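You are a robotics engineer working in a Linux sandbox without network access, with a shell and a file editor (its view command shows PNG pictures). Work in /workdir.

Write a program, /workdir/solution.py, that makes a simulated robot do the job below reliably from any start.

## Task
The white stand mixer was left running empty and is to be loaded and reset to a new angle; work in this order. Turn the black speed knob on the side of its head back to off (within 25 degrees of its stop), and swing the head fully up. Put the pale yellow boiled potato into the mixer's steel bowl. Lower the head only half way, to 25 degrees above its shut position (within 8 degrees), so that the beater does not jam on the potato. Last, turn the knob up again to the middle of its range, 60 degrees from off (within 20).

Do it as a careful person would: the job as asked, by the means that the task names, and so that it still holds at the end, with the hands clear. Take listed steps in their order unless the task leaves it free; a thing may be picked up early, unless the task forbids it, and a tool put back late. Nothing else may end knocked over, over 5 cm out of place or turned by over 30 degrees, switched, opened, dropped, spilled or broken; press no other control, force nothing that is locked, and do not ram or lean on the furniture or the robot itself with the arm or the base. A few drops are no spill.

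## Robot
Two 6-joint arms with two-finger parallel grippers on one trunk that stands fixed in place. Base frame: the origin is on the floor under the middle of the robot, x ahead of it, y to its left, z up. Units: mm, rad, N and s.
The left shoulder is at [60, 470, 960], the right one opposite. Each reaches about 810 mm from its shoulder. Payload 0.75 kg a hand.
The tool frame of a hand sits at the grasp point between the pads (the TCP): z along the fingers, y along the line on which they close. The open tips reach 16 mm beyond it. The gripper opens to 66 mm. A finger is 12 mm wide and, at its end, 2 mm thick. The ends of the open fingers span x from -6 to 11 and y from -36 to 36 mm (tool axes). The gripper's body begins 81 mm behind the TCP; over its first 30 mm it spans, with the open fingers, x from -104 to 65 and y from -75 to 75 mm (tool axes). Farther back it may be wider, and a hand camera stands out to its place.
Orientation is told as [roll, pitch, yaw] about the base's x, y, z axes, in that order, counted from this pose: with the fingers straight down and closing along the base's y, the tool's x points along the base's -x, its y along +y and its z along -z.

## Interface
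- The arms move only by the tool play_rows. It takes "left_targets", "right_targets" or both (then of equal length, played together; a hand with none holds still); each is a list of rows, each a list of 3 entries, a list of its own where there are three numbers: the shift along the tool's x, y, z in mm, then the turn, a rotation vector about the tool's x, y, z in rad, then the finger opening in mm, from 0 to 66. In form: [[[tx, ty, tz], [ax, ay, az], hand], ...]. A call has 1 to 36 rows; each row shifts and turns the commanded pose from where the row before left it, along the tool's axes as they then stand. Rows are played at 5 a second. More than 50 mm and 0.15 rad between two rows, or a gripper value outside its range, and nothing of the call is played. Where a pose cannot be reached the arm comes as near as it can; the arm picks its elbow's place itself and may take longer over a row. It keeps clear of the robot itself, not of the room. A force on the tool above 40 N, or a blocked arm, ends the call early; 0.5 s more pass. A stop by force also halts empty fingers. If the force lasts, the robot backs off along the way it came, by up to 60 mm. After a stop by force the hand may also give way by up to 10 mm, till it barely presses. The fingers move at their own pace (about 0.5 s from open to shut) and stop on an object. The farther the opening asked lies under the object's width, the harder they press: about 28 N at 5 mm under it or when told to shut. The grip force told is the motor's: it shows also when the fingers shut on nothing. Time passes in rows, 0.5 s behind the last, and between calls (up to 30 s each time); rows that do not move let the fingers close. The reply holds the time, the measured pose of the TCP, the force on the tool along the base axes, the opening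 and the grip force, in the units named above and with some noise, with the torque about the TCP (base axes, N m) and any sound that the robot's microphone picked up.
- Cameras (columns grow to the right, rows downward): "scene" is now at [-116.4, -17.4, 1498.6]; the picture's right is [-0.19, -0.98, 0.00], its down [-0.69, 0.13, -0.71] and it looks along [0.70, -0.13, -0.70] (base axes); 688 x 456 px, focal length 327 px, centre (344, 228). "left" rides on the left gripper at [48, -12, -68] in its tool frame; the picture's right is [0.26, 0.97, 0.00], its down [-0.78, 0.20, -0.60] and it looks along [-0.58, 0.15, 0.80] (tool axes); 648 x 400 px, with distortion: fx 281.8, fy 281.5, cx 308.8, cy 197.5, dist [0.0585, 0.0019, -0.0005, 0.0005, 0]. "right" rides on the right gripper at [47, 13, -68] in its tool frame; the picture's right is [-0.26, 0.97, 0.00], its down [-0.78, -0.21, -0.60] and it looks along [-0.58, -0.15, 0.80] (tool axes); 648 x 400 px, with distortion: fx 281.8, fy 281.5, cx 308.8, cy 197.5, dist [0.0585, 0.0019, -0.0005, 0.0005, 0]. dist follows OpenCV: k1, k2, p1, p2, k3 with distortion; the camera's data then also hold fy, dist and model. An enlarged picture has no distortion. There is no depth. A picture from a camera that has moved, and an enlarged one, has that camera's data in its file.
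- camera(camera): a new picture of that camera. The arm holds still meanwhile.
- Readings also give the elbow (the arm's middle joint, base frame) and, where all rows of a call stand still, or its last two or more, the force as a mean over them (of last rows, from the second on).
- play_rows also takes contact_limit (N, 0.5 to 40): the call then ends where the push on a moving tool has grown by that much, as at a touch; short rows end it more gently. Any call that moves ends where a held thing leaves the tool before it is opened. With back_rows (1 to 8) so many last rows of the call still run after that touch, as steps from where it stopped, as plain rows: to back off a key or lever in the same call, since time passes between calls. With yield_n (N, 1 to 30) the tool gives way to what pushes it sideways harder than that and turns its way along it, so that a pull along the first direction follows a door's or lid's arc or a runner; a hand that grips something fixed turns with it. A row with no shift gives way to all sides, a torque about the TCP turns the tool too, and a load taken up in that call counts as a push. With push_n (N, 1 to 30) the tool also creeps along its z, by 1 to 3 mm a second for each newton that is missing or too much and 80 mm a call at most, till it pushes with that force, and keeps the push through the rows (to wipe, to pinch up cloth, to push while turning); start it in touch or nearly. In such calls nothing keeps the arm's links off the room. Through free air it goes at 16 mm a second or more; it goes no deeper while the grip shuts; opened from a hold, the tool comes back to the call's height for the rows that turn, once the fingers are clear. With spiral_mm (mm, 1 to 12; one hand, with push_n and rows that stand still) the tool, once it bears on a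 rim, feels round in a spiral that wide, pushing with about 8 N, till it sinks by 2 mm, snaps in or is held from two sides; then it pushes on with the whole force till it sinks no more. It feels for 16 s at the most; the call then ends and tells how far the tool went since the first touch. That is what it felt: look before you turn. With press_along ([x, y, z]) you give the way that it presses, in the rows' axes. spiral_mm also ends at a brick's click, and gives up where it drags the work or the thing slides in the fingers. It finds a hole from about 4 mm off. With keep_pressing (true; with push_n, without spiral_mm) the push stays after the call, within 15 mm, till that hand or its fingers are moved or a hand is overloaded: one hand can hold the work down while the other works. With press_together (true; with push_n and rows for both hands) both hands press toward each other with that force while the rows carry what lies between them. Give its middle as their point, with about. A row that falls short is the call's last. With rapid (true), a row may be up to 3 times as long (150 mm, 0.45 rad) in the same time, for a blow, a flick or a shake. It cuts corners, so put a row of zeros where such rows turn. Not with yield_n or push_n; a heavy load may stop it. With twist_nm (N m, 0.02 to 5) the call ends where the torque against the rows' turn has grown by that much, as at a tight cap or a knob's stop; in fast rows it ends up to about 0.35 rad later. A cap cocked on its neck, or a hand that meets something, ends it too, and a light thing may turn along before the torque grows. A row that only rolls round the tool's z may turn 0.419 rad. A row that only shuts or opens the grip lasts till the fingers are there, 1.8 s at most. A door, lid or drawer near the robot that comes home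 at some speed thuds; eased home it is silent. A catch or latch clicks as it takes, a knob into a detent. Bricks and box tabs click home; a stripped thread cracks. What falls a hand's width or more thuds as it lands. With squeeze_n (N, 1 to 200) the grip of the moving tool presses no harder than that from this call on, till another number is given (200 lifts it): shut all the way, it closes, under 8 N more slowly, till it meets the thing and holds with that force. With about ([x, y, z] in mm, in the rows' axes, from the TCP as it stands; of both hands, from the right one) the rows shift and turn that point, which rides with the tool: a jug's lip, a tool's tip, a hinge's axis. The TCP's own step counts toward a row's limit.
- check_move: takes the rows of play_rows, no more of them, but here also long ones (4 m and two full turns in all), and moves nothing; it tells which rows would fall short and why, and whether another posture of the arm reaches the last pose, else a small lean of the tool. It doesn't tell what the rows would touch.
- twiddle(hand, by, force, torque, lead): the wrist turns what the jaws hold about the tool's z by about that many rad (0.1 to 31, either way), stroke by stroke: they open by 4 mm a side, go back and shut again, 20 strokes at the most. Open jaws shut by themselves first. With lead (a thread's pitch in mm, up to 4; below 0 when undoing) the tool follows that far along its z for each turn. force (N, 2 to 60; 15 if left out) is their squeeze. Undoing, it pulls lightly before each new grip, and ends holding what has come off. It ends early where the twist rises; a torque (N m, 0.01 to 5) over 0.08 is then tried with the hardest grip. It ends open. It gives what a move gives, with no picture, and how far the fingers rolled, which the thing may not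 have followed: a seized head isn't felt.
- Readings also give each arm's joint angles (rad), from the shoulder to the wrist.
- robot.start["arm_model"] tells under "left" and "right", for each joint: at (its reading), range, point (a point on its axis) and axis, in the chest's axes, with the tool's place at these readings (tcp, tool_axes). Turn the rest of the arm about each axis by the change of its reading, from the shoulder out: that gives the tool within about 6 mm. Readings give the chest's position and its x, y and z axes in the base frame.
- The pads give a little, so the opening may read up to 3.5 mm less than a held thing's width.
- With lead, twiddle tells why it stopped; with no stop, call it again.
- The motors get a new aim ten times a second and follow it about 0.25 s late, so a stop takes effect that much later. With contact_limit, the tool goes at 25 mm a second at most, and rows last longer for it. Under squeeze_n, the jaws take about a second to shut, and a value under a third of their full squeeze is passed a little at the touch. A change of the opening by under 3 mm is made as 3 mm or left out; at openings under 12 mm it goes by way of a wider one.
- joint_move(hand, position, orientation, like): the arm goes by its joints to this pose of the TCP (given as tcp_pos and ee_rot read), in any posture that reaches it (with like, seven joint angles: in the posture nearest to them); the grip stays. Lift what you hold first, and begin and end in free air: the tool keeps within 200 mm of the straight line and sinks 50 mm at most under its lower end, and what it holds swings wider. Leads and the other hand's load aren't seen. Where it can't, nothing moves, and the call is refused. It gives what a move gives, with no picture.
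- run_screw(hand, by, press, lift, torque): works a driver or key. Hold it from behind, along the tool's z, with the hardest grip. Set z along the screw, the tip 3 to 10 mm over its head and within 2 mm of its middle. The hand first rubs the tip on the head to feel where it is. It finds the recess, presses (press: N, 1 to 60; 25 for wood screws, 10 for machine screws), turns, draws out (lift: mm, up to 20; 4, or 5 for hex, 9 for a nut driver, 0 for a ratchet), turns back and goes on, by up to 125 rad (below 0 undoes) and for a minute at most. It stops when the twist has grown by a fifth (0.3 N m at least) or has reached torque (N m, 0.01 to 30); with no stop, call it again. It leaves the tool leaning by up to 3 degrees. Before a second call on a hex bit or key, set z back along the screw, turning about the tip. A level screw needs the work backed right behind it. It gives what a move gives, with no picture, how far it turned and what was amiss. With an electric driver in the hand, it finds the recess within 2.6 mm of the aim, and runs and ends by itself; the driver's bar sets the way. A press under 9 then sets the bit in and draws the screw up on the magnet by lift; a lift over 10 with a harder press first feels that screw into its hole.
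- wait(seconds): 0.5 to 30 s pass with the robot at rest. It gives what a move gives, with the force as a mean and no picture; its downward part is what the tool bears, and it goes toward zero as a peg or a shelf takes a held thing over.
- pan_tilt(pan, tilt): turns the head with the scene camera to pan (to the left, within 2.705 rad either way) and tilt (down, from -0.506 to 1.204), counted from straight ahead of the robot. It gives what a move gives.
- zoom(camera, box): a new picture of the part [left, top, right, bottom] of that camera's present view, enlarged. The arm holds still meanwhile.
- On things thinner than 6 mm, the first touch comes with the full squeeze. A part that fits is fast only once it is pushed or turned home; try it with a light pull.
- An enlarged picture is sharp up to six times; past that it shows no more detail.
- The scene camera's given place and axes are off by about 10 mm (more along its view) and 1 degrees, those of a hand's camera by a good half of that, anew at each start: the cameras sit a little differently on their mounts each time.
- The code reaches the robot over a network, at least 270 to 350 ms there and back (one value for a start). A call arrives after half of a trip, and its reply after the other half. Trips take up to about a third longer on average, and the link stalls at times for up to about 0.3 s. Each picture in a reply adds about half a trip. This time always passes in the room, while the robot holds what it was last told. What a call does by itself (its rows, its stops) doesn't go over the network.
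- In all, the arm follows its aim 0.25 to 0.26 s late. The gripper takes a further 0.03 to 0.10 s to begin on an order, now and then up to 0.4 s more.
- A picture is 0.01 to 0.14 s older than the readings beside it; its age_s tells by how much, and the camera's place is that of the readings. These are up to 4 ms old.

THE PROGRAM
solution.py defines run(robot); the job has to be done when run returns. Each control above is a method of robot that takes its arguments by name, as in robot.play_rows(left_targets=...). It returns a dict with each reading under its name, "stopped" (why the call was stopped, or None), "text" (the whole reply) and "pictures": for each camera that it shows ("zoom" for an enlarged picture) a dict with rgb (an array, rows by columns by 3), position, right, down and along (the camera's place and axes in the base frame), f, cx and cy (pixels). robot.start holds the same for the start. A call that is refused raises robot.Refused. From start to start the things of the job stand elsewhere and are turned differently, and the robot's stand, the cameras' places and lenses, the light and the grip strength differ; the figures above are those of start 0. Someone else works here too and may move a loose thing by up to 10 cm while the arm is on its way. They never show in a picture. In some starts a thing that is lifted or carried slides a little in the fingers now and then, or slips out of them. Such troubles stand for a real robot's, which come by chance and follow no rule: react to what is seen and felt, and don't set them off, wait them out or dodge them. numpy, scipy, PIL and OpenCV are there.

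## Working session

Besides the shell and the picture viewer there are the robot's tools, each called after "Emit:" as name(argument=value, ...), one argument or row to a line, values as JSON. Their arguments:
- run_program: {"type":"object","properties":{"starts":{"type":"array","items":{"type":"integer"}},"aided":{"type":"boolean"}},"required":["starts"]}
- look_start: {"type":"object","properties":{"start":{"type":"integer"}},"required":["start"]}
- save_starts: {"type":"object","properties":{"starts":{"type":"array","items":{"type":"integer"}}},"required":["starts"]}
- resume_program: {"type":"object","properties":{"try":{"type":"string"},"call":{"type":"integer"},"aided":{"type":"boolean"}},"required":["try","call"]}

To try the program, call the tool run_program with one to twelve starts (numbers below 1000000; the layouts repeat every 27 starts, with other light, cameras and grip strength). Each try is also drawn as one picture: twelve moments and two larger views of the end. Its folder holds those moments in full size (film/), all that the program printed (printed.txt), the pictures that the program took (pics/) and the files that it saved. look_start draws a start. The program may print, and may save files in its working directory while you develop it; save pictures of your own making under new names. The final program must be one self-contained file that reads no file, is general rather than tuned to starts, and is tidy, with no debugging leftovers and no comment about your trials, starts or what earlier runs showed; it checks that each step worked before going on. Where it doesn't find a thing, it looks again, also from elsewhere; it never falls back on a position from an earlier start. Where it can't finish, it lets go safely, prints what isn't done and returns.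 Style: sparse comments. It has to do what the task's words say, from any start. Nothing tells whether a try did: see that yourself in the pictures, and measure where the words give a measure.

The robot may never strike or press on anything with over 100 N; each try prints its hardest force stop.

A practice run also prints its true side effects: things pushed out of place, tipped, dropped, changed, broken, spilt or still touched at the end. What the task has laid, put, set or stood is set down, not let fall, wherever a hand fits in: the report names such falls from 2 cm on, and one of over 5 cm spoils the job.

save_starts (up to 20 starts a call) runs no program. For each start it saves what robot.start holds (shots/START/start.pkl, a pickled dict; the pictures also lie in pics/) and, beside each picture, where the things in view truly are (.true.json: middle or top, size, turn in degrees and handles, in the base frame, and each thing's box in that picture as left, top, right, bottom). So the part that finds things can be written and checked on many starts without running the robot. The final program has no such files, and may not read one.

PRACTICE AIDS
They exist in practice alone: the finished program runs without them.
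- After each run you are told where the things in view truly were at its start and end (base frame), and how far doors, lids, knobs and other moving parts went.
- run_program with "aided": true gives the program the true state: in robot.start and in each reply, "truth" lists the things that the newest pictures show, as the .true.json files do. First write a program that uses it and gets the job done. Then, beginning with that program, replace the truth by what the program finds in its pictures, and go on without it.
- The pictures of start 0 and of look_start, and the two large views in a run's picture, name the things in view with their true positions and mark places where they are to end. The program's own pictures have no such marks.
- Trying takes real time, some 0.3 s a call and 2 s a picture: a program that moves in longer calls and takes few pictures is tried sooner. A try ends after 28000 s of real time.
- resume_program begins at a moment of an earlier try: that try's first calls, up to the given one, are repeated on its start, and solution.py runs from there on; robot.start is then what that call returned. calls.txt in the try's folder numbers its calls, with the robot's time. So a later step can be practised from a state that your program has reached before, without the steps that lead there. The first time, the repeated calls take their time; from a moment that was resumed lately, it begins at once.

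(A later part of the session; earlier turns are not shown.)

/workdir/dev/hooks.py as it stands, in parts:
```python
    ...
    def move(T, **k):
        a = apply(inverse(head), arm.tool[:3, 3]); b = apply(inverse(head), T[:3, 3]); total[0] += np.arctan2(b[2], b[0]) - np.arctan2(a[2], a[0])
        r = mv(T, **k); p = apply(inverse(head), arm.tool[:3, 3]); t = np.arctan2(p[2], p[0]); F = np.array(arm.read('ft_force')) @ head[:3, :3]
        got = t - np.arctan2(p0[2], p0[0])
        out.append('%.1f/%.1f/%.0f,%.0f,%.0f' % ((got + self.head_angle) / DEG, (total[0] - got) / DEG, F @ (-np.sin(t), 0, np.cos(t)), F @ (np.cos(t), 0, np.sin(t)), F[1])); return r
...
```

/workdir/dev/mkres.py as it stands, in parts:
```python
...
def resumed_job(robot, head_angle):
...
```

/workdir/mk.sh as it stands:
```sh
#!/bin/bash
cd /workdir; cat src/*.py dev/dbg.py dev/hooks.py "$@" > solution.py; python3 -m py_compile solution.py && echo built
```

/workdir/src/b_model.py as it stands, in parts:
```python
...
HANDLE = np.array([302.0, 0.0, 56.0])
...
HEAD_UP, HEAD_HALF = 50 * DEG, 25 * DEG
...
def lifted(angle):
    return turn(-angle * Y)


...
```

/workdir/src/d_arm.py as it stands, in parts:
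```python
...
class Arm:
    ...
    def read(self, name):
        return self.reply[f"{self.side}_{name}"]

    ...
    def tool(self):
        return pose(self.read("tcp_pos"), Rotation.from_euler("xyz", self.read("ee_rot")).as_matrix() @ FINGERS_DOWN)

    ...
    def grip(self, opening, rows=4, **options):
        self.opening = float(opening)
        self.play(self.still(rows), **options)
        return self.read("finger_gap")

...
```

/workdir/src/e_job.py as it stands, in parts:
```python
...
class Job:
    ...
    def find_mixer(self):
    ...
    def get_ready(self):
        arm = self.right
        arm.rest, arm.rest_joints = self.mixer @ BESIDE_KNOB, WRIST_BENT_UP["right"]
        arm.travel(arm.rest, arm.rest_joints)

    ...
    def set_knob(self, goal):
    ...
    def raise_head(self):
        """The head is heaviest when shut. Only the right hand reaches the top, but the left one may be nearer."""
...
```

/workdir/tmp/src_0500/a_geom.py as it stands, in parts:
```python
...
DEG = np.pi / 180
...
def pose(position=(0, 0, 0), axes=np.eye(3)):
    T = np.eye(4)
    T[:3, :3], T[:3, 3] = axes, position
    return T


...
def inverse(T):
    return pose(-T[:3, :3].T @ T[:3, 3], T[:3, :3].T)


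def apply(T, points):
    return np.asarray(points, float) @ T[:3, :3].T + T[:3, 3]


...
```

```bash
cd /workdir && for n in 044_start203 044_start204 044_start205 044_start208 046_start213 046_start216 046_start217 046_start219 046_start220 046_start215 046_start214 046_start222; do echo $n; grep "swing right\|!! right" runs/$n/full.txt | head -2 | grep -v "swing right 4" | sed 's/stopped in row/row/; s/(right hand).*measured one//' | cut -c1-260; done
```

```text
044_start203
  !! right t 110.6 row 3  [] F [3.8 5.5 6.5] q [0.92, 0.33, 0.0, 0.92, 2.4, -0.87, -0.16] time: 110.6|left_tcp_pos: [300.8, 470.9, 1160.3]|left_ee_rot: [0.0, 0.007, 0.005]|left_ft_force: [-0.9, -0.7, 0.1]|left_wrist_torque: [0.05, -0.22, 0.0]|left_finger_gap: 
 swing right 29.0/2.2/-13,-7,13 35.9/2.3/-13,-9,10 42.7/1.8/-11,-12,11 48.2/-0.4/-6,-19,7 49.0/-0.1/-6,-15,21 49.1/0.8/2,6,-7
044_start204
  !! right t 117.3 row 3  [] F [10.  12.7 14.8] q [0.89, 0.43, 0.0, 0.73, 2.52, -0.87, -0.28] time: 117.3|left_tcp_pos: [301.6, 469.5, 1159.9]|left_ee_rot: [0.002, 0.005, 0.007]|left_ft_force: [-2.2, 1.6, -2.3]|left_wrist_torque: [-0.03, -0.38, -0.02]|left_fin
 swing right 27.7/3.1/-14,-6,13 34.7/3.0/-13,-6,7 42.0/2.6/-12,-10,7 46.3/1.9/-11,-16,25 49.9/-0.0/-8,-22,27 51.8/-0.8/-4,-5,9 52.3/-0.3/5,14,-16
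044_start205
  !! right t 72.0 row 4  [] F [-0.9 -5.4 -6.3] q [0.94, 0.12, 0.0, 1.22, 2.34, -0.78, -0.02] time: 72.0|left_tcp_pos: [300.2, 470.2, 1158.3]|left_ee_rot: [0.0, 0.009, -0.001]|left_ft_force: [0.3, -0.3, 0.3]|left_wrist_torque: [-0.01, 0.0, -0.01]|left_finger_ga
 swing right 1.5/5.5/-21,-0,5 9.8/4.2/-17,-2,0 17.3/3.7/-17,-4,-3 24.6/3.4/-17,-7,-3 31.9/3.1/-15,-9,-2 39.4/2.6/-14,-14,2 45.0/1.8/-11,-16,1 49.0/0.0/-8,-20,2 49.7/0.4/-0,-7,4
044_start208
 swing right 26.2/3.7/-15,-4,9 33.0/3.9/-14,-3,2 40.3/3.5/-13,-8,2 45.6/2.6/-10,-6,-4 49.1/1.1/-7,-15,14 49.6/1.6/-13,-19,24 49.6/0.8/-0,6,-24
046_start213
 swing right 28.3/2.6/-14,-10,14 35.5/2.5/-14,-10,11 42.6/1.9/-11,-16,14 47.5/0.4/-8,-18,6 49.5/-0.5/-7,-22,7 50.0/0.1/-7,-16,21 50.0/0.0/-7,-14,19
046_start216
 swing right 29.7/2.2/-13,-5,12 37.3/1.5/-12,-10,13 43.4/1.1/-9,-10,23 47.0/0.5/-9,-14,23 49.0/-0.1/-8,-12,19 49.5/0.5/-13,-15,31 49.5/0.2/-5,-5,13
046_start217
  !! right t 108.9 row 3  [] F [7.5 7.1 6.3] q [0.94, 0.34, 0.0, 0.92, 2.33, -0.85, -0.18] time: 108.9|left_tcp_pos: [298.5, 470.2, 1163.6]|left_ee_rot: [0.0, -0.007, -0.003]|left_ft_force: [-0.9, 1.5, -2.2]|left_wrist_torque: [-0.08, -0.29, -0.05]|left_finger
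 swing right 28.6/2.6/-14,-7,13 35.7/2.5/-13,-11,12 43.3/1.3/-11,-15,13 49.1/-1.5/-6,-33,17 50.0/-1.3/3,5,-10
046_start219
  !! right t 107.7 row 4  [] F [-2.8 -8.2 -8.2] q [1.0, 0.39, 0.0, 0.82, 2.38, -0.92, -0.2] time: 107.7|left_tcp_pos: [298.1, 471.4, 1164.0]|left_ee_rot: [-0.007, -0.005, 0.0]|left_ft_force: [-1.4, -1.1, -3.0]|left_wrist_torque: [0.03, -0.3, 0.02]|left_finger_
 swing right 26.2/3.4/-14,-4,7 33.6/3.0/-13,-9,10 41.6/2.1/-12,-9,9 47.7/-0.3/-9,-14,10 50.2/-1.7/-1,-9,8
046_start220
  !! right t 109.6 row 3  [] F [ 0.1 -4.9 -6.3] q [0.94, 0.32, 0.0, 0.96, 2.32, -0.83, -0.15] time: 109.6|left_tcp_pos: [301.2, 470.3, 1160.0]|left_ee_rot: [-0.004, 0.009, 0.004]|left_ft_force: [-1.4, -0.4, -2.6]|left_wrist_torque: [0.05, -0.36, 0.07]|left_fin
 swing right 28.8/2.2/-14,-9,15 36.2/1.7/-14,-11,16 43.2/1.0/-10,-14,16 48.2/-1.0/-4,-15,3 49.6/-1.2/-0,-7,3
046_start215
 swing right 28.9/2.2/-15,-6,9 35.8/2.2/-13,-9,7 42.7/1.7/-11,-14,9 47.6/0.2/-9,-13,7 50.3/-1.5/-5,-21,12 50.8/-0.9/-9,-17,12 50.8/-0.9/-9,-16,11
046_start214
 swing right 1.8/5.2/-22,-2,11 9.9/4.1/-16,-4,4 17.2/3.8/-15,-4,-2 24.1/3.9/-15,-5,0 30.7/4.3/-15,-7,-1 37.9/4.1/-12,-9,-2 44.1/3.3/-11,-13,-2 48.0/2.1/-9,-19,12 50.1/1.1/-8,-20,11 50.8/1.5/-14,-24,23 50.7/0.8/1,-0,-17
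046_start222
 swing right 1.3/5.7/-22,2,8 9.3/4.7/-18,1,-0 16.7/4.3/-16,-1,-5 24.1/3.9/-15,-1,-5 31.3/3.7/-14,-4,-7 39.2/2.8/-12,-13,-6 45.3/1.6/-8,-15,4 46.3/2.7/-18,-19,15 46.4/1.5/1,4,-27
```

```bash
cd /workdir && grep -H "held thing left" runs/*/full.txt | sed 's/runs.//; s/.full.txt:  !!//; s/(.* hand): the held.*left_tcp_pos//; s/|left_ee.*//' | cut -c1-120; ls runs | wc -l; grep -c "" runs/046_start221/full.txt; grep -v "locate\|track" runs/046_start221/full.txt | cut -c1-200 | sed -n 11,32p
```

```text
032_start169 left t 133.3 stopped in row 8 : [552.6, 190.4, 890.9]
032_start171 left t 130.7 stopped in row 8 : [687.1, 223.7, 855.1]
032_start175 right t 187.9 stopped in row 3 : [298.9, 470.8, 1163.1]
041_start194 left t 135.7 stopped in row 8 : [742.4, 233.5, 792.5]
044_start205 left t 110.5 stopped in row 9 : [616.2, 232.2, 852.2]
044_start205 left t 151.2 stopped in row 9 : [596.7, 221.7, 868.6]
046_start221 left t 145.5 stopped in row 10 : [711.3, 188.2, 859.4]
168
70
== swing t 63.6 peak F 31  gaps 7.3 66.0
 swing left 3.9/3.1/-18,6,-1 11.1/2.9/-15,-4,-0 17.8/3.2/-18,14,-1 24.1/3.3/-28,12,2 23.9/2.4/-25,3,5
 #6 head sup 0.83 angle 23.9 [0.5 0.3 0.6 0.  0.  0.5]
 grip right 10.7 32.7 t 93.1
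== swing t 107.0 peak F 25  gaps 66.0 10.7
 swing right 28.8/2.2/-13,-4,10 36.2/1.8/-12,-10,9 43.0/1.3/-11,-10,8 47.0/0.4/-9,-13,17 49.1/-0.4/-9,-13,19 49.4/0.5/-12,-8,18 49.4/0.2/1,11,-5
 #9 head sup 0.83 angle 50.0 [ 1.4 -0.   1.1  0.   0.   1.5]
 #10 potato (array([735.8, 199.9, 793.1]), array([ 675.8, -270.2,    6.9]), 105)
 #11 potato (array([717.3, 191.9, 779.6]), array([-18.5,  -7.9, -13.5]), 75)
== choose_grasp t 126.1 peak F 18 (np.float64(172.0630166819725), 50, 0) gaps 66.0 65.7
 #12 potato (array([713.9, 189. , 779.9]), array([-3.4, -2.9,  0.4]), 84)
 #13 potato (array([713.5, 187.5, 780.2]), array([-0.4, -1.5,  0.3]), 82)
 grip left 48.6 6.9 t 141.9
  !! left t 145.5 stopped in row 10 (left hand): the held thing left the tool; the commanded pose is now the measured one [] F [-16.4   9.7   0.1] q [0.48, 0.96, 0.0, 0.94, -0.61, 0.48, 0.78] time: 14
Trying to put the potato into the bowl: the potato slipped out
 yellow in bowl 0.000
== potato_in_bowl t 162.4 peak F 25 False gaps 66.0 65.7
 #15 potato (array([737.9, 214.7, 788.7]), array([ 677.9, -255.4,    2.5]), 88)
 #16 potato (array([703.1, 209.7, 790.9]), array([-34.7,  -4.9,   2.2]), 65)
== choose_grasp t 168.3 peak F 18 (np.float64(157.95843663445555), 40, 0) gaps 66.0 65.7
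 #17 potato (array([699.9, 206.3, 789.3]), array([-3.2, -3.5, -1.6]), 72)
 #18 potato (array([711.3, 198.3, 778.5]), array([ 11.4,  -8. , -10.8]), 66)
```

Emit:
run_program(
  starts=[225,226,227,228,229,230,231,232,233,234,235,236],
)

```text
start 225: the program ran to its end; ended at 322 s after 160 calls; force stops 0; side effects: none; picture: runs/047_start225/film.png
truly, at the start (base frame, mm): stand mixer speed dial middle [539.0, -232.0, 1048.0], turned to 60.0 degrees (shut 0.0, open 120.0); stand mixer head middle [538.0, -128.0, 1046.0], turned to -0.0 degrees (shut 0.0, open 50.0); boiled potato middle [684.0, 209.0, 781.0], turned 170.0 degrees; mixer bowl middle [468.0, -84.0, 876.0], turned -135.0 degrees
truly, at the end (base frame, mm): stand mixer speed dial middle [558.0, -251.0, 1063.0], turned to 60.3 degrees (shut 0.0, open 120.0); stand mixer head middle [561.0, -150.0, 1091.0], turned to 23.6 degrees (shut 0.0, open 50.0); boiled potato middle [503.0, -51.0, 832.0], turned 81.0 degrees; mixer bowl middle [468.0, -83.0, 876.0], turned -135.0 degrees; stand mixer beater middle [464.0, -54.0, 982.0], turned to 16234.1 degrees (shut 0.0, open 180.0); stand mixer middle [530.0, -120.0, 872.0], turned -135.0 degrees
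truly, parts that move: stand mixer speed dial turns from 0 (shut) to 120 (open) degrees: 60 at the start, 0 to 60.8 on the way, 60.3 at the end; stand mixer head turns from 0 (shut) to 50 (open) degrees: -0 at the start, -0 to 50 on the way, 23.6 at the end; stand mixer beater turns from 0 (shut) to 180 (open) degrees: 6873 at the start, 6873 to 16234.1 on the way, 16234.1 at the end
  !! left t 109.8 stopped in row 8 (left hand): the held thing left the tool; the commanded pose is now the me
Trying to put the potato into the bowl: the potato slipped out
Done.

start 226: the program ran to its end; ended at 333 s after 166 calls; force stops 0; side effects: none; picture: runs/047_start226/film.png
truly, at the start (base frame, mm): stand mixer speed dial middle [504.0, -196.0, 1048.0], turned to 60.0 degrees (shut 0.0, open 120.0); stand mixer head middle [503.0, -92.0, 1046.0], turned to -0.0 degrees (shut 0.0, open 50.0); boiled potato middle [564.0, 197.0, 781.0], turned 46.0 degrees; mixer bowl middle [433.0, -48.0, 876.0], turned -135.0 degrees
truly, at the end (base frame, mm): stand mixer speed dial middle [522.0, -215.0, 1063.0], turned to 60.0 degrees (shut 0.0, open 120.0); stand mixer head middle [525.0, -114.0, 1090.0], turned to 23.1 degrees (shut 0.0, open 50.0); boiled potato middle [453.0, -28.0, 829.0], turned -95.0 degrees; mixer bowl middle [433.0, -48.0, 876.0], turned -135.0 degrees; stand mixer beater middle [429.0, -19.0, 980.0], turned to 16612.1 degrees (shut 0.0, open 180.0); stand mixer middle [495.0, -85.0, 872.0], turned -135.0 degrees
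truly, parts that move: stand mixer speed dial turns from 0 (shut) to 120 (open) degrees: 60 at the start, -0 to 61.8 on the way, 60 at the end; stand mixer head turns from 0 (shut) to 50 (open) degrees: -0 at the start, -0 to 50 on the way, 23.1 at the end; stand mixer beater turns from 0 (shut) to 180 (open) degrees: 7207.8 at the start, 7207.8 to 16612.1 on the way, 16612.1 at the end
Done.

start 227: the program ran to its end; ended at 298 s after 145 calls; force stops 0; side effects: none; picture: runs/047_start227/film.png
truly, at the start (base frame, mm): stand mixer speed dial middle [539.0, -232.0, 1048.0], turned to 60.0 degrees (shut 0.0, open 120.0); stand mixer head middle [538.0, -128.0, 1046.0], turned to -0.0 degrees (shut 0.0, open 50.0); boiled potato middle [626.0, 182.0, 781.0], turned -24.0 degrees; mixer bowl middle [468.0, -84.0, 876.0], turned -135.0 degrees
truly, at the end (base frame, mm): stand mixer speed dial middle [558.0, -251.0, 1063.0], turned to 60.1 degrees (shut 0.0, open 120.0); stand mixer head middle [561.0, -150.0, 1091.0], turned to 23.7 degrees (shut 0.0, open 50.0); boiled potato middle [509.0, -59.0, 832.0], turned -102.0 degrees; mixer bowl middle [468.0, -84.0, 876.0], turned -135.0 degrees; stand mixer beater middle [465.0, -54.0, 982.0], turned to 16327.7 degrees (shut 0.0, open 180.0); stand mixer middle [530.0, -120.0, 872.0], turned -135.0 degrees
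truly, parts that move: stand mixer speed dial turns from 0 (shut) to 120 (open) degrees: 60 at the start, 0 to 61.2 on the way, 60.1 at the end; stand mixer head turns from 0 (shut) to 50 (open) degrees: -0 at the start, -0 to 50 on the way, 23.7 at the end; stand mixer beater turns from 0 (shut) to 180 (open) degrees: 7074.6 at the start, 7074.6 to 16327.7 on the way, 16327.7 at the end
Done.

start 228: the program ran to its end; ended at 336 s after 170 calls; force stops 0; side effects: none; picture: runs/047_start228/film.png
truly, at the start (base frame, mm): stand mixer speed dial middle [539.0, -232.0, 1048.0], turned to 60.0 degrees (shut 0.0, open 120.0); stand mixer head middle [538.0, -128.0, 1046.0], turned to -0.0 degrees (shut 0.0, open 50.0); boiled potato middle [657.0, 183.0, 781.0], turned -155.0 degrees; mixer bowl middle [468.0, -84.0, 876.0], turned -135.0 degrees
truly, at the end (base frame, mm): stand mixer speed dial middle [557.0, -250.0, 1063.0], turned to 60.0 degrees (shut 0.0, open 120.0); stand mixer head middle [560.0, -149.0, 1090.0], turned to 22.8 degrees (shut 0.0, open 50.0); boiled potato middle [509.0, -78.0, 828.0], turned 9.0 degrees; mixer bowl middle [469.0, -81.0, 876.0], turned -137.0 degrees; stand mixer beater middle [464.0, -55.0, 979.0], turned to 16540.1 degrees (shut 0.0, open 180.0); stand mixer middle [530.0, -120.0, 872.0], turned -135.0 degrees
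truly, parts that move: stand mixer speed dial turns from 0 (shut) to 120 (open) degrees: 60 at the start, -0 to 61.7 on the way, 60 at the end; stand mixer head turns from 0 (shut) to 50 (open) degrees: -0 at the start, -0 to 50 on the way, 22.8 at the end; stand mixer beater turns from 0 (shut) to 180 (open) degrees: 7099.8 at the start, 7099.8 to 16540.1 on the way, 16540.1 at the end
  !! left t 114.2 stopped in row 8 (left hand): the held thing left the tool; the commanded pose is now the me
Trying to put the potato into the bowl: the potato slipped out
Done.

start 229: the program ran to its end; ended at 327 s after 157 calls; force stops 0; side effects: none; picture: runs/047_start229/film.png
truly, at the start (base frame, mm): stand mixer speed dial middle [539.0, -232.0, 1048.0], turned to 60.0 degrees (shut 0.0, open 120.0); stand mixer head middle [538.0, -128.0, 1046.0], turned to -0.0 degrees (shut 0.0, open 50.0); boiled potato middle [646.0, 221.0, 781.0], turned 53.0 degrees; mixer bowl middle [468.0, -84.0, 876.0], turned -135.0 degrees
truly, at the end (base frame, mm): stand mixer speed dial middle [558.0, -250.0, 1063.0], turned to 60.2 degrees (shut 0.0, open 120.0); stand mixer head middle [560.0, -150.0, 1090.0], turned to 23.3 degrees (shut 0.0, open 50.0); boiled potato middle [505.0, -64.0, 829.0], turned -179.0 degrees; mixer bowl middle [468.0, -83.0, 876.0], turned -135.0 degrees; stand mixer beater middle [464.0, -54.0, 981.0], turned to 16518.4 degrees (shut 0.0, open 180.0); stand mixer middle [530.0, -120.0, 872.0], turned -135.0 degrees
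truly, parts that move: stand mixer speed dial turns from 0 (shut) to 120 (open) degrees: 60 at the start, 0 to 61.2 on the way, 60.2 at the end; stand mixer head turns from 0 (shut) to 50 (open) degrees: -0 at the start, -0 to 50 on the way, 23.3 at the end; stand mixer beater turns from 0 (shut) to 180 (open) degrees: 6999 at the start, 6999 to 16518.4 on the way, 16518.4 at the end
Trying to put the potato into the bowl: the potato is not where it was
Done.

start 230: the program ran to its end; ended at 322 s after 159 calls; force stops 1, the hardest at 40 N; side effects: none; picture: runs/047_start230/film.png
truly, at the start (base frame, mm): stand mixer speed dial middle [539.0, -161.0, 1048.0], turned to 60.0 degrees (shut 0.0, open 120.0); stand mixer head middle [538.0, -57.0, 1046.0], turned to -0.0 degrees (shut 0.0, open 50.0); boiled potato middle [689.0, 279.0, 781.0], turned -46.0 degrees; mixer bowl middle [468.0, -13.0, 876.0], turned -135.0 degrees
truly, at the end (base frame, mm): stand mixer speed dial middle [557.0, -179.0, 1063.0], turned to 60.2 degrees (shut 0.0, open 120.0); stand mixer head middle [559.0, -78.0, 1089.0], turned to 22.4 degrees (shut 0.0, open 50.0); boiled potato middle [506.0, -8.0, 828.0], turned -82.0 degrees; mixer bowl middle [468.0, -13.0, 876.0], turned -135.0 degrees; stand mixer beater middle [465.0, 16.0, 977.0], turned to 16010.9 degrees (shut 0.0, open 180.0); stand mixer middle [530.0, -49.0, 872.0], turned -135.0 degrees
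truly, parts that move: stand mixer speed dial turns from 0 (shut) to 120 (open) degrees: 60 at the start, -0 to 60.4 on the way, 60.2 at the end; stand mixer head turns from 0 (shut) to 50 (open) degrees: -0 at the start, -0 to 50 on the way, 22.4 at the end; stand mixer beater turns from 0 (shut) to 180 (open) degrees: 6804.6 at the start, 6804.6 to 16010.9 on the way, 16010.9 at the end
  !! right t 105.1 stopped in row 3 (right hand): the force on the tool passed its limit at 40 N (the readings
Done.

start 231: the program ran to its end; ended at 309 s after 151 calls; force stops 1, the hardest at 40 N; side effects: none; picture: runs/047_start231/film.png
truly, at the start (base frame, mm): stand mixer speed dial middle [539.0, -161.0, 1048.0], turned to 60.0 degrees (shut 0.0, open 120.0); stand mixer head middle [538.0, -57.0, 1046.0], turned to -0.0 degrees (shut 0.0, open 50.0); boiled potato middle [633.0, 279.0, 781.0], turned 42.0 degrees; mixer bowl middle [468.0, -13.0, 876.0], turned -135.0 degrees
truly, at the end (base frame, mm): stand mixer speed dial middle [579.0, -201.0, 1067.0], turned to 0.0 degrees (shut 0.0, open 120.0); stand mixer head middle [594.0, -113.0, 1119.0], turned to 47.0 degrees (shut 0.0, open 50.0); boiled potato middle [633.0, 279.0, 781.0], turned 42.0 degrees; mixer bowl middle [468.0, -13.0, 876.0], turned -135.0 degrees; stand mixer beater middle [475.0, 6.0, 1073.0], turned to 11513.9 degrees (shut 0.0, open 180.0); stand mixer middle [530.0, -50.0, 872.0], turned -135.0 degrees
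truly, parts that move: stand mixer speed dial turns from 0 (shut) to 120 (open) degrees: 60 at the start, -0 to 60 on the way, 0 at the end; stand mixer head turns from 0 (shut) to 50 (open) degrees: -0 at the start, -0 to 47 on the way, 47 at the end; stand mixer beater turns from 0 (shut) to 180 (open) degrees: 6732.6 at the start, 6732.6 to 11513.9 on the way, 11513.9 at the end
  !! right t 108.9 stopped in row 8 (right hand): the force on the tool passed its limit at 40 N (the readings
Trying to swing the head up: the head stands at 46 degrees
Trying to swing the head up: the head stands at 47 degrees
Trying to swing the head up: the head stands at 47 degrees
Not done: swing the head up, put the potato into the bowl, lower the head half way, turn the knob to its middl

start 232: the program ran to its end; ended at 294 s after 145 calls; force stops 0; side effects: none; picture: runs/047_start232/film.png
truly, at the start (base frame, mm): stand mixer speed dial middle [504.0, -196.0, 1048.0], turned to 60.0 degrees (shut 0.0, open 120.0); stand mixer head middle [503.0, -92.0, 1046.0], turned to -0.0 degrees (shut 0.0, open 50.0); boiled potato middle [619.0, 236.0, 781.0], turned -23.0 degrees; mixer bowl middle [433.0, -48.0, 876.0], turned -135.0 degrees
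truly, at the end (base frame, mm): stand mixer speed dial middle [523.0, -216.0, 1064.0], turned to 60.0 degrees (shut 0.0, open 120.0); stand mixer head middle [526.0, -116.0, 1092.0], turned to 24.4 degrees (shut 0.0, open 50.0); boiled potato middle [466.0, -16.0, 830.0], turned -74.0 degrees; mixer bowl middle [433.0, -48.0, 876.0], turned -135.0 degrees; stand mixer beater middle [429.0, -19.0, 985.0], turned to 16421.3 degrees (shut 0.0, open 180.0); stand mixer middle [495.0, -85.0, 872.0], turned -135.0 degrees
truly, parts that move: stand mixer speed dial turns from 0 (shut) to 120 (open) degrees: 60 at the start, -0 to 61.6 on the way, 60 at the end; stand mixer head turns from 0 (shut) to 50 (open) degrees: -0 at the start, -0 to 50 on the way, 24.4 at the end; stand mixer beater turns from 0 (shut) to 180 (open) degrees: 7269 at the start, 7269 to 16421.3 on the way, 16421.3 at the end
Done.

start 233: the program ran to its end; ended at 301 s after 147 calls; force stops 0; side effects: none; picture: runs/047_start233/film.png
truly, at the start (base frame, mm): stand mixer speed dial middle [539.0, -232.0, 1048.0], turned to 60.0 degrees (shut 0.0, open 120.0); stand mixer head middle [538.0, -128.0, 1046.0], turned to -0.0 degrees (shut 0.0, open 50.0); boiled potato middle [554.0, 130.0, 781.0], turned -135.0 degrees; mixer bowl middle [468.0, -84.0, 876.0], turned -135.0 degrees
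truly, at the end (base frame, mm): stand mixer speed dial middle [558.0, -251.0, 1063.0], turned to 60.2 degrees (shut 0.0, open 120.0); stand mixer head middle [561.0, -151.0, 1091.0], turned to 24.0 degrees (shut 0.0, open 50.0); boiled potato middle [488.0, -77.0, 829.0], turned -149.0 degrees; mixer bowl middle [468.0, -84.0, 876.0], turned -135.0 degrees; stand mixer beater middle [464.0, -54.0, 983.0], turned to 16820.8 degrees (shut 0.0, open 180.0); stand mixer middle [530.0, -120.0, 872.0], turned -135.0 degrees
truly, parts that move: stand mixer speed dial turns from 0 (shut) to 120 (open) degrees: 60 at the start, -0 to 61 on the way, 60.2 at the end; stand mixer head turns from 0 (shut) to 50 (open) degrees: -0 at the start, -0 to 50 on the way, 24 at the end; stand mixer beater turns from 0 (shut) to 180 (open) degrees: 7308.6 at the start, 7308.6 to 16820.8 on the way, 16820.8 at the end
Done.

start 234: the program ran to its end; ended at 288 s after 141 calls; force stops 1, the hardest at 40 N; side effects: none; picture: runs/047_start234/film.png
truly, at the start (base frame, mm): stand mixer speed dial middle [539.0, -232.0, 1048.0], turned to 60.0 degrees (shut 0.0, open 120.0); stand mixer head middle [538.0, -128.0, 1046.0], turned to -0.0 degrees (shut 0.0, open 50.0); boiled potato middle [698.0, 183.0, 781.0], turned 151.0 degrees; mixer bowl middle [468.0, -84.0, 876.0], turned -135.0 degrees
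truly, at the end (base frame, mm): stand mixer speed dial middle [559.0, -252.0, 1064.0], turned to 60.2 degrees (shut 0.0, open 120.0); stand mixer head middle [562.0, -152.0, 1093.0], turned to 24.7 degrees (shut 0.0, open 50.0); boiled potato middle [505.0, -52.0, 832.0], turned 74.0 degrees; mixer bowl middle [468.0, -84.0, 876.0], turned -135.0 degrees; stand mixer beater middle [464.0, -54.0, 986.0], turned to 16345.6 degrees (shut 0.0, open 180.0); stand mixer middle [530.0, -120.0, 872.0], turned -135.0 degrees
truly, parts that move: stand mixer speed dial turns from 0 (shut) to 120 (open) degrees: 60 at the start, -0 to 60.4 on the way, 60.2 at the end; stand mixer head turns from 0 (shut) to 50 (open) degrees: -0 at the start, -0 to 50 on the way, 24.7 at the end; stand mixer beater turns from 0 (shut) to 180 (open) degrees: 7060.2 at the start, 7060.2 to 16345.6 on the way, 16345.6 at the end
  !! right t 74.7 stopped in row 4 (right hand): the force on the tool passed its limit at 40 N (the readings 
Done.

start 235: the program ran to its end; ended at 323 s after 161 calls; force stops 1, the hardest at 40 N; side effects: none; picture: runs/047_start235/film.png
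truly, at the start (base frame, mm): stand mixer speed dial middle [539.0, -161.0, 1048.0], turned to 60.0 degrees (shut 0.0, open 120.0); stand mixer head middle [538.0, -57.0, 1046.0], turned to -0.0 degrees (shut 0.0, open 50.0); boiled potato middle [637.0, 245.0, 781.0], turned 132.0 degrees; mixer bowl middle [468.0, -13.0, 876.0], turned -135.0 degrees
truly, at the end (base frame, mm): stand mixer speed dial middle [557.0, -180.0, 1063.0], turned to 60.3 degrees (shut 0.0, open 120.0); stand mixer head middle [560.0, -79.0, 1090.0], turned to 23.2 degrees (shut 0.0, open 50.0); boiled potato middle [507.0, -5.0, 828.0], turned 121.0 degrees; mixer bowl middle [469.0, -12.0, 876.0], turned -137.0 degrees; stand mixer beater middle [465.0, 16.0, 980.0], turned to 16010.9 degrees (shut 0.0, open 180.0); stand mixer middle [530.0, -50.0, 872.0], turned -135.0 degrees
truly, parts that move: stand mixer speed dial turns from 0 (shut) to 120 (open) degrees: 60 at the start, -0 to 60.6 on the way, 60.3 at the end; stand mixer head turns from 0 (shut) to 50 (open) degrees: -0 at the start, -0 to 50 on the way, 23.2 at the end; stand mixer beater turns from 0 (shut) to 180 (open) degrees: 7002.6 at the start, 7002.6 to 16010.9 on the way, 16010.9 at the end
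  !! right t 109.1 stopped in row 4 (right hand): the force on the tool passed its limit at 40 N (the readings
Done.

start 236: the program ran to its end; ended at 295 s after 144 calls; force stops 0; side effects: none; picture: runs/047_start236/film.png
truly, at the start (base frame, mm): stand mixer speed dial middle [539.0, -232.0, 1048.0], turned to 60.0 degrees (shut 0.0, open 120.0); stand mixer head middle [538.0, -128.0, 1046.0], turned to -0.0 degrees (shut 0.0, open 50.0); boiled potato middle [665.0, 216.0, 781.0], turned 12.0 degrees; mixer bowl middle [468.0, -84.0, 876.0], turned -135.0 degrees
truly, at the end (base frame, mm): stand mixer speed dial middle [559.0, -252.0, 1064.0], turned to 59.9 degrees (shut 0.0, open 120.0); stand mixer head middle [563.0, -152.0, 1094.0], turned to 25.3 degrees (shut 0.0, open 50.0); boiled potato middle [505.0, -52.0, 831.0], turned -108.0 degrees; mixer bowl middle [474.0, -80.0, 876.0], turned -137.0 degrees; stand mixer beater middle [464.0, -54.0, 988.0], turned to 16748.9 degrees (shut 0.0, open 180.0); stand mixer middle [530.0, -120.0, 872.0], turned -135.0 degrees
truly, parts that move: stand mixer speed dial turns from 0 (shut) to 120 (open) degrees: 60 at the start, 0 to 62 on the way, 59.9 at the end; stand mixer head turns from 0 (shut) to 50 (open) degrees: -0 at the start, -0 to 50 on the way, 25.3 at the end; stand mixer beater turns from 0 (shut) to 180 (open) degrees: 7153.8 at the start, 7153.8 to 16748.9 on the way, 16748.9 at the end
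Done.
```

```bash
cd /workdir && cut -c1-330 runs/047_start231/full.txt
```

```text
 mount [ 5.1  1.2 -5.5]
 mount [-0.3  2.7  6.2]
 search 0.92 [ 635.6 -134.3 1008.1]
 #0 head sup 0.86 angle -0.8 [-2.6  0.6 -2.6  0.   0.  -1.2]
 #1 locate sup 0.79 [ -7.6   3.8 -30.2] [ 3.2 -0.3 -2.6]
 #2 locate sup 0.78 [1.7 1.7 4.2] [ 1.1 -0.3  0.1]
 fin 61
 grip right 30.2 24.2 t 23.2
  .. right t 27.2 None ['heard: click'] F [-14.3  -9.2   1.5] q [0.46, 0.25, 0.0, 1.97, -0.49, -0.63, 0.36] 
 #3 locate sup 0.79 [-0.5  1.2 -0.4] [-0.6 -1.2  1.6]
 fin -1
== set_knob t 38.0 peak F 18  gaps 66.1 66.1
 #4 locate sup 0.65 [  5.5   8.1 -10.8] [-0.5  0.5 -1. ]
 #5 locate sup 0.70 [-0.9  0.7 -0.2] [-0.6  0.4  0.9]
 grip left 10.1 23.7 t 55.4
== swing t 66.5 peak F 25  gaps 7.9 66.1
 swing left 3.6/3.4/-19,6,-2 10.9/3.1/-17,-2,-1 17.8/3.2/-19,12,3 24.0/3.4/-24,8,5 23.8/2.5/-10,-8,4
 #6 head sup 0.79 angle 23.2 [0.1 0.6 0.5 0.  0.  0.1]
 #7 locate sup 0.76 [19.6 -9.8  3.2] [ 0.4 -1.1  2.5]
 #8 locate sup 0.64 [-1.3  0.1  2.7] [ 0.2 -0.  -0.5]
 grip right 10.8 24.1 t 99.5
  !! right t 108.9 stopped in row 8 (right hand): the force on the tool passed its limit at 40 N (the readings are from after the stop); the commanded pose is now the measured one [] F [ 6.4  9.9 10.7] q [0.94, 0.38, 0.0, 0.88, 2.39, -0.78, -0.2] time: 108.9|left_tcp_pos: [301.6, 469.7, 1159.9]|left_ee_rot: [-0.002, 0.007, 0.002
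== swing t 108.9 peak F 25  gaps 65.5 10.8
 swing right 28.7/2.3/-14,-9,16 36.0/2.0/-12,-6,9 43.4/0.9/-11,-17,15 47.4/-0.1/4,10,-12
 #9 head sup 0.82 angle 44.9 [3.1 1.1 1.7 0.  0.  0.5]
 #10 locate sup 0.85 [ 21.  -11.5   6.2] [-0.7 -0.9  2.5]
 #11 locate sup 0.62 [-2.2 -0.6  1.8] [-0.2  0.2 -0.8]
 grip right 10.8 23.8 t 143.8
== swing t 148.1 peak F 37  gaps 65.5 10.8
 swing right 46.2/1.4/-6,-13,34 46.3/0.7/3,10,-19
 #12 head sup 0.82 angle 45.0 [ 0.2  0.1  0.   0.   0.  -0. ]
Trying to swing the head up: the head stands at 46 degrees
 #13 locate sup 0.86 [ 20.8 -11.3   6. ] [-0.6 -0.8  2.5]
 #14 locate sup 0.61 [-2. -1.  2.] [-0.2  0.2 -0.8]
 grip right 10.8 23.8 t 179.8
== swing t 183.6 peak F 29  gaps 65.5 10.8
 swing right 46.2/1.5/-6,-5,25 46.8/0.1/3,12,-22
 #15 head sup 0.79 angle 45.9 [-0.6 -0.3 -0.3  0.   0.  -0. ]
 #16 locate sup 0.82 [ 21.6 -11.1   6.1] [-0.7 -0.8  2.6]
 #17 locate sup 0.63 [-2.  -0.4  1.7] [-0.1  0.2 -0.8]
 grip right 10.8 24.3 t 218.6
== swing t 222.5 peak F 31  gaps 65.5 10.8
 swing right 47.0/1.2/-5,-6,25 47.1/0.5/-2,2,-6
 #18 head sup 0.81 angle 46.2 [-0.1 -0.1 -0.   0.   0.  -0. ]
Trying to swing the head up: the head stands at 47 degrees
 #19 locate sup 0.85 [ 21.6 -10.8   6. ] [-0.6 -0.8  2.5]
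 #20 locate sup 0.65 [-2.1 -1.   1.7] [-0.3  0.1 -0.8]
 grip right 10.8 24.1 t 253.6
== swing t 257.0 peak F 35  gaps 65.5 10.8
 swing right 47.3/1.1/-7,-13,32 47.4/0.4/3,12,-21
 #21 head sup 0.82 angle 46.3 [0.1 0.1 0.  0.  0.  0. ]
 #22 locate sup 0.86 [ 21.6 -10.8   5.7] [-0.7 -0.8  2.5]
 #23 locate sup 0.62 [-2.  -0.8  2.4] [-0.3  0.2 -0.8]
 grip right 10.8 23.8 t 291.2
== swing t 295.2 peak F 32  gaps 65.5 10.8
 swing right 47.2/1.2/-5,-10,30 47.3/0.5/3,13,-24
 #24 head sup 0.82 angle 46.5 [-0.  -0.2  0.   0.   0.   0.1]
Trying to swing the head up: the head stands at 47 degrees
Not done: swing the head up, put the potato into the bowl, lower the head half way, turn the knob to its middle, see that the head has stayed
```

Emit:
save_starts(
  starts=[231],
)

```text
shots/231: start.pkl, pics/000_scene.true.json, pics/000_right.true.json, pics/000_left.true.json
```

```bash
cd /workdir && sed -n 44,78p runs/047_start231/calls.txt | tr '\n' ';'
```

```text
44 91.0 s play_rows;45 91.5 s camera;46 93.3 s play_rows;47 96.1 s play_rows;48 97.4 s play_rows;49 99.5 s play_rows;50 102.0 s play_rows;51 104.3 s play_rows;52 106.5 s play_rows;53 108.9 s play_rows;54 110.8 s play_rows;55 113.1 s play_rows;56 115.4 s play_rows;57 118.1 s play_rows;58 121.6 s play_rows;59 122.0 s camera;60 122.6 s zoom;61 126.9 s play_rows;62 130.3 s play_rows;63 130.6 s camera;64 133.8 s play_rows;65 134.2 s camera;66 136.0 s play_rows;67 138.7 s play_rows;68 140.2 s play_rows;69 141.7 s play_rows;70 143.8 s play_rows;71 146.2 s play_rows;72 148.1 s play_rows;73 150.0 s play_rows;74 152.1 s play_rows;75 154.4 s play_rows;76 157.3 s play_rows;77 160.8 s play_rows;78 161.2 s camera;
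```

```bash
cd /workdir && python3 dev/mkres.py 231 > dev/res231.py && cat > dev/x8.py <<'EOF'
def MAIN(robot):
    job = resumed_job(robot, 0); arm = job.right; job.head_angle = 45 * DEG
    head = job.mixer @ lifted(job.head_angle); head = pose(arm.tool[:3, 3] - apply(head, HANDLE + (-2, 22, 0))) @ head
    def show(tag):
        p = apply(inverse(head), arm.tool[:3, 3]); t = np.arctan2(p[2], p[0]); F = np.array(arm.read('ft_force')) @ head[:3, :3]
        print(tag, '%.1f r %.1f y %.1f F %.0f,%.0f,%.0f' % (t / DEG - 10.6 + 45, np.hypot(p[0], p[2]), p[1], F @ (-np.sin(t), 0, np.cos(t)), F @ (np.cos(t), 0, np.sin(t)), F[1]), np.round(arm.joints, 3).tolist(), np.round(arm.lead[[0, 1, 3]], 3).tolist())
    arm.opening = 0
    if GAP: arm.grip(GAP)
    show('A')
    for k in range(STEPS):
        ok = arm.move(head @ lifted(1.5 * DEG) @ inverse(head) @ arm.tool, stride=3, **OPT); show('A')
    arm.grip(50); show('open')
EOF
echo "GAP, STEPS, OPT = 0, 5, dict(yield_n=4)" > tmp/o.py; sed -i 's/l\[:110\]/l[:130]/' dev/hooks.py; ./mk.sh dev/res231.py dev/x8.py tmp/o.py
```

```text
built
```

Emit:
resume_program(
  try="047_start231",
  call=70,
)

```text
start 231: the program ran to its end; ended at 168 s after 18 calls; force stops 3, the hardest at 40 N; side effects: none; picture: runs/049_start231/film.png
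truly, at the start (base frame, mm): stand mixer speed dial middle [539.0, -161.0, 1048.0], turned to 60.0 degrees (shut 0.0, open 120.0); stand mixer head middle [538.0, -57.0, 1046.0], turned to -0.0 degrees (shut 0.0, open 50.0); boiled potato middle [633.0, 279.0, 781.0], turned 42.0 degrees; mixer bowl middle [468.0, -13.0, 876.0], turned -135.0 degrees
truly, at the end (base frame, mm): stand mixer speed dial middle [582.0, -204.0, 1066.0], turned to 0.0 degrees (shut 0.0, open 120.0); stand mixer head middle [599.0, -117.0, 1122.0], turned to 50.0 degrees (shut 0.0, open 50.0); boiled potato middle [633.0, 279.0, 781.0], turned 42.0 degrees; mixer bowl middle [468.0, -13.0, 876.0], turned -135.0 degrees; stand mixer beater middle [478.0, 3.0, 1084.0], turned to 11513.9 degrees (shut 0.0, open 180.0); stand mixer middle [530.0, -50.0, 872.0], turned -135.0 degrees
truly, parts that move: stand mixer speed dial turns from 0 (shut) to 120 (open) degrees: 60 at the start, -0 to 60 on the way, 0 at the end; stand mixer head turns from 0 (shut) to 50 (open) degrees: -0 at the start, -0 to 50 on the way, 50 at the end; stand mixer beater turns from 0 (shut) to 180 (open) degrees: 6732.6 at the start, 6732.6 to 11513.9 on the way, 11513.9 at the end
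A 45.0 r 305.2 y 22.0 F -0,0,-8 [0.951, 0.368, 0.0, 0.916, 2.323, -0.773, -0.183] [0.0, 0.0, 0.0]
A 45.9 r 305.1 y 21.9 F -9,-18,13 [0.935, 0.37, 0.0, 0.895, 2.377, -0.775, -0.206] [-0.002, -0.004, -0.015]
A 48.1 r 305.6 y 22.8 F -7,-19,10 [0.915, 0.372, 0.0, 0.866, 2.426, -0.785, -0.23] [0.001, -0.004, -0.012]
A 49.9 r 305.8 y 23.2 F -9,-27,18 [0.892, 0.379, 0.0, 0.826, 2.489, -0.803, -0.271] [0.001, -0.006, -0.006]
  !! right t 163.6 stopped in row 4 (right hand): the force on the tool passed its limit at 40 N (the readings are from after the 
A 50.3 r 306.0 y 22.8 F 1,2,-4 [0.881, 0.387, 0.0, 0.799, 2.539, -0.819, -0.284] [-0.0, -0.004, -0.0]
  !! right t 165.4 stopped in row 5 (right hand): the force on the tool passed its limit at 40 N (the readings are from after the 
A 50.4 r 306.0 y 22.7 F 2,4,-5 [0.874, 0.394, 0.0, 0.775, 2.583, -0.836, -0.3] [-0.0, -0.004, -0.0]
open 50.5 r 306.2 y 22.6 F -2,-5,7 [0.874, 0.396, 0.0, 0.773, 2.581, -0.836, -0.298] [-0.0, -0.004, -0.0]
```

```bash
cd /workdir && echo "GAP, STEPS, OPT = 16, 5, dict(yield_n=4)" > tmp/o.py; ./mk.sh dev/res231.py dev/x8.py tmp/o.py
```

```text
built
```

Emit:
resume_program(
  try="047_start231",
  call=70,
)

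```text
start 231: the program ran to its end; ended at 162 s after 13 calls; force stops 0; side effects: none; picture: runs/050_start231/film.png
truly, at the start (base frame, mm): stand mixer speed dial middle [539.0, -161.0, 1048.0], turned to 60.0 degrees (shut 0.0, open 120.0); stand mixer head middle [538.0, -57.0, 1046.0], turned to -0.0 degrees (shut 0.0, open 50.0); boiled potato middle [633.0, 279.0, 781.0], turned 42.0 degrees; mixer bowl middle [468.0, -13.0, 876.0], turned -135.0 degrees
truly, at the end (base frame, mm): stand mixer speed dial middle [582.0, -204.0, 1066.0], turned to 0.0 degrees (shut 0.0, open 120.0); stand mixer head middle [599.0, -117.0, 1122.0], turned to 50.0 degrees (shut 0.0, open 50.0); boiled potato middle [633.0, 279.0, 781.0], turned 42.0 degrees; mixer bowl middle [468.0, -13.0, 876.0], turned -135.0 degrees; stand mixer beater middle [478.0, 3.0, 1084.0], turned to 11513.9 degrees (shut 0.0, open 180.0)
truly, parts that move: stand mixer speed dial turns from 0 (shut) to 120 (open) degrees: 60 at the start, 0 to 60 on the way, 0 at the end; stand mixer head turns from 0 (shut) to 50 (open) degrees: -0 at the start, -0 to 50 on the way, 50 at the end; stand mixer beater turns from 0 (shut) to 180 (open) degrees: 11513.9 at the start, 11513.9 to 11513.9 on the way, 11513.9 at the end
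A 44.9 r 306.7 y 22.3 F 0,-2,-6 [0.953, 0.367, 0.0, 0.916, 2.318, -0.773, -0.18] [0.0, 0.0, 0.0]
A 46.1 r 309.7 y 23.2 F -8,-17,15 [0.941, 0.368, 0.0, 0.883, 2.379, -0.785, -0.211] [-0.002, -0.004, -0.009]
A 48.3 r 312.9 y 24.6 F -5,-9,4 [0.922, 0.37, 0.0, 0.848, 2.423, -0.798, -0.236] [-0.002, -0.004, -0.01]
A 49.7 r 314.8 y 25.7 F -8,-14,12 [0.904, 0.372, 0.0, 0.82, 2.477, -0.805, -0.264] [-0.002, -0.004, -0.015]
A 52.2 r 321.1 y 28.3 F -6,-10,8 [0.883, 0.375, 0.0, 0.778, 2.52, -0.817, -0.291] [-0.001, -0.004, -0.007]
A 55.0 r 328.0 y 32.2 F -6,-16,18 [0.855, 0.379, 0.0, 0.726, 2.58, -0.84, -0.326] [0.002, -0.004, 0.0]
open 55.1 r 328.3 y 32.1 F -2,-5,7 [0.855, 0.379, 0.0, 0.724, 2.581, -0.84, -0.33] [0.002, -0.004, 0.0]
```

```bash
cd /workdir && echo "GAP, STEPS, OPT = 0, 5, dict(yield_n=4)" > tmp/o.py; sed 's/arm.move(head @ lifted(1.5 \* DEG) @ inverse(head) @ arm.tool,/arm.move(pose((head @ lifted(1.5 * DEG) @ inverse(head) @ arm.tool)[:3, 3], arm.tool[:3, :3]),/' dev/x8.py > dev/x9.py; ./mk.sh dev/res231.py dev/x9.py tmp/o.py
```

```text
built
```

Emit:
resume_program(
  try="047_start231",
  call=70,
)

```text
start 231: the program ran to its end; ended at 167 s after 18 calls; force stops 1, the hardest at 40 N; side effects: none; picture: runs/051_start231/film.png
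truly, at the start (base frame, mm): stand mixer speed dial middle [539.0, -161.0, 1048.0], turned to 60.0 degrees (shut 0.0, open 120.0); stand mixer head middle [538.0, -57.0, 1046.0], turned to -0.0 degrees (shut 0.0, open 50.0); boiled potato middle [633.0, 279.0, 781.0], turned 42.0 degrees; mixer bowl middle [468.0, -13.0, 876.0], turned -135.0 degrees
truly, at the end (base frame, mm): stand mixer speed dial middle [582.0, -204.0, 1066.0], turned to 0.0 degrees (shut 0.0, open 120.0); stand mixer head middle [599.0, -117.0, 1122.0], turned to 50.0 degrees (shut 0.0, open 50.0); boiled potato middle [633.0, 279.0, 781.0], turned 42.0 degrees; mixer bowl middle [468.0, -13.0, 876.0], turned -135.0 degrees; stand mixer beater middle [478.0, 3.0, 1084.0], turned to 11513.9 degrees (shut 0.0, open 180.0); stand mixer middle [530.0, -50.0, 872.0], turned -135.0 degrees
truly, parts that move: stand mixer speed dial turns from 0 (shut) to 120 (open) degrees: 60 at the start, 0 to 60 on the way, 0 at the end; stand mixer head turns from 0 (shut) to 50 (open) degrees: -0 at the start, -0 to 50 on the way, 50 at the end; stand mixer beater turns from 0 (shut) to 180 (open) degrees: 11513.9 at the start, 11513.9 to 11513.9 on the way, 11513.9 at the end
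A 45.0 r 305.2 y 22.0 F -0,0,-8 [0.951, 0.368, 0.0, 0.916, 2.323, -0.773, -0.183] [0.0, 0.0, 0.0]
A 46.1 r 305.2 y 21.9 F -9,-17,13 [0.939, 0.37, 0.0, 0.899, 2.354, -0.775, -0.202] [-0.002, -0.004, -0.015]
A 47.3 r 305.4 y 22.0 F -9,-13,9 [0.925, 0.37, 0.0, 0.887, 2.375, -0.773, -0.225] [-0.002, -0.004, -0.015]
A 49.7 r 305.9 y 23.0 F -9,-28,21 [0.902, 0.374, 0.0, 0.859, 2.417, -0.778, -0.267] [0.002, -0.004, -0.006]
  !! right t 163.0 stopped in row 3 (right hand): the force on the tool passed its limit at 40 N (the readings are from after the 
A 50.1 r 305.8 y 22.7 F 1,-0,-0 [0.897, 0.375, 0.0, 0.846, 2.436, -0.784, -0.281] [-0.0, -0.004, -0.0]
A 50.2 r 305.8 y 22.3 F -11,-18,24 [0.894, 0.382, 0.0, 0.827, 2.466, -0.796, -0.304] [-0.002, -0.007, -0.014]
open 51.5 r 305.1 y 22.1 F -1,-2,2 [0.883, 0.382, 0.0, 0.827, 2.456, -0.785, -0.304] [-0.002, -0.007, -0.014]
```

```bash
cd /workdir && echo "GAP, STEPS, OPT = 15, 1, dict(yield_n=4)" > tmp/o.py; sed 's/lifted(1.5 \* DEG)/lifted(9 * DEG)/; s/stride=3/stride=5/' dev/x8.py > dev/x9.py; ./mk.sh dev/res231.py dev/x9.py tmp/o.py
```

```text
built
```

Emit:
resume_program(
  try="047_start231",
  call=70,
)

```text
start 231: the program ran to its end; ended at 163 s after 15 calls; force stops 1, the hardest at 40 N; side effects: none; picture: runs/052_start231/film.png
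truly, at the start (base frame, mm): stand mixer speed dial middle [539.0, -161.0, 1048.0], turned to 60.0 degrees (shut 0.0, open 120.0); stand mixer head middle [538.0, -57.0, 1046.0], turned to -0.0 degrees (shut 0.0, open 50.0); boiled potato middle [633.0, 279.0, 781.0], turned 42.0 degrees; mixer bowl middle [468.0, -13.0, 876.0], turned -135.0 degrees
truly, at the end (base frame, mm): stand mixer speed dial middle [582.0, -204.0, 1066.0], turned to 0.0 degrees (shut 0.0, open 120.0); stand mixer head middle [599.0, -117.0, 1122.0], turned to 50.0 degrees (shut 0.0, open 50.0); boiled potato middle [633.0, 279.0, 781.0], turned 42.0 degrees; mixer bowl middle [468.0, -13.0, 876.0], turned -135.0 degrees; stand mixer beater middle [478.0, 3.0, 1084.0], turned to 11513.9 degrees (shut 0.0, open 180.0); stand mixer middle [530.0, -50.0, 872.0], turned -135.0 degrees
truly, parts that move: stand mixer speed dial turns from 0 (shut) to 120 (open) degrees: 60 at the start, 0 to 60 on the way, 0 at the end; stand mixer head turns from 0 (shut) to 50 (open) degrees: -0 at the start, -0 to 50 on the way, 50 at the end; stand mixer beater turns from 0 (shut) to 180 (open) degrees: 11513.9 at the start, 11513.9 to 11513.9 on the way, 11513.9 at the end
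A 44.9 r 306.5 y 22.3 F -2,-5,-1 [0.953, 0.367, 0.0, 0.916, 2.323, -0.775, -0.182] [0.0, 0.0, 0.0]
  !! right t 161.0 stopped in row 10 (right hand): the force on the tool passed its limit at 40 N (the readings are from after the
A 50.2 r 313.8 y 25.4 F 4,12,-15 [0.885, 0.382, 0.0, 0.787, 2.559, -0.824, -0.304] [-0.0, -0.004, -0.0]
open 50.3 r 313.8 y 25.3 F -1,-2,2 [0.887, 0.382, 0.0, 0.785, 2.557, -0.824, -0.305] [-0.0, -0.004, -0.0]
```

```bash
cd /workdir && cat > dev/x10.py <<'EOF'
def swing2(self, arm, handle, goal, within):
    head = self.mixer @ lifted(self.head_angle)
    head = pose(handle - apply(head, HANDLE)) @ head
    def bearing():
        x, _, z = apply(inverse(head), arm.tool[:3, 3])
        return np.arctan2(z, x)
    def advance(step):
        stride = 7 if abs(step) > 4 * DEG else 3
        return arm.move(head @ lifted(step) @ inverse(head) @ arm.tool, stride=stride, yield_n=4)
    zero, reached, lag = bearing() - self.head_angle, self.head_angle, 0.0
    way = np.sign(goal - reached)
    end = goal - 7 * DEG if goal == HEAD_UP else goal
    while way * (end - reached) > within and lag < 11 * DEG:
        step = np.clip(0.45 * way * (goal - reached), 1.1 * DEG, 7 * DEG)
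        if not advance(way * step):
            return
        gain = way * (bearing() - zero - reached)
        reached, lag = reached + way * gain, lag + step - gain
    if goal == HEAD_UP and lag < 11 * DEG:
        arm.grip(16); out = []; p0 = apply(inverse(head), arm.tool[:3, 3])
        for _ in range(7):
            ok = advance(1.5 * DEG); p = apply(inverse(head), arm.tool[:3, 3])
            out.append('%.1f/%.0f/%.0f' % ((bearing() - zero) / DEG, np.hypot(p[0], p[2]) - np.hypot(p0[0], p0[2]), np.linalg.norm(arm.read('ft_force'))))
            if not ok or bearing() - zero > goal + 4 * DEG: break
        print('L %.1f' % (reached / DEG), *out)
        if not ok: return
    advance(-way * np.clip(0.5 * lag, 0, 1.1 * DEG))
_swing = swing2
def MAIN(robot):
    job = Job(robot)
    job.find_mixer(); job.get_ready(); job.set_knob(0); job.raise_head(); print('Head %.1f' % (job.head_angle / DEG))
EOF
./mk.sh dev/x10.py
```

```text
built
```

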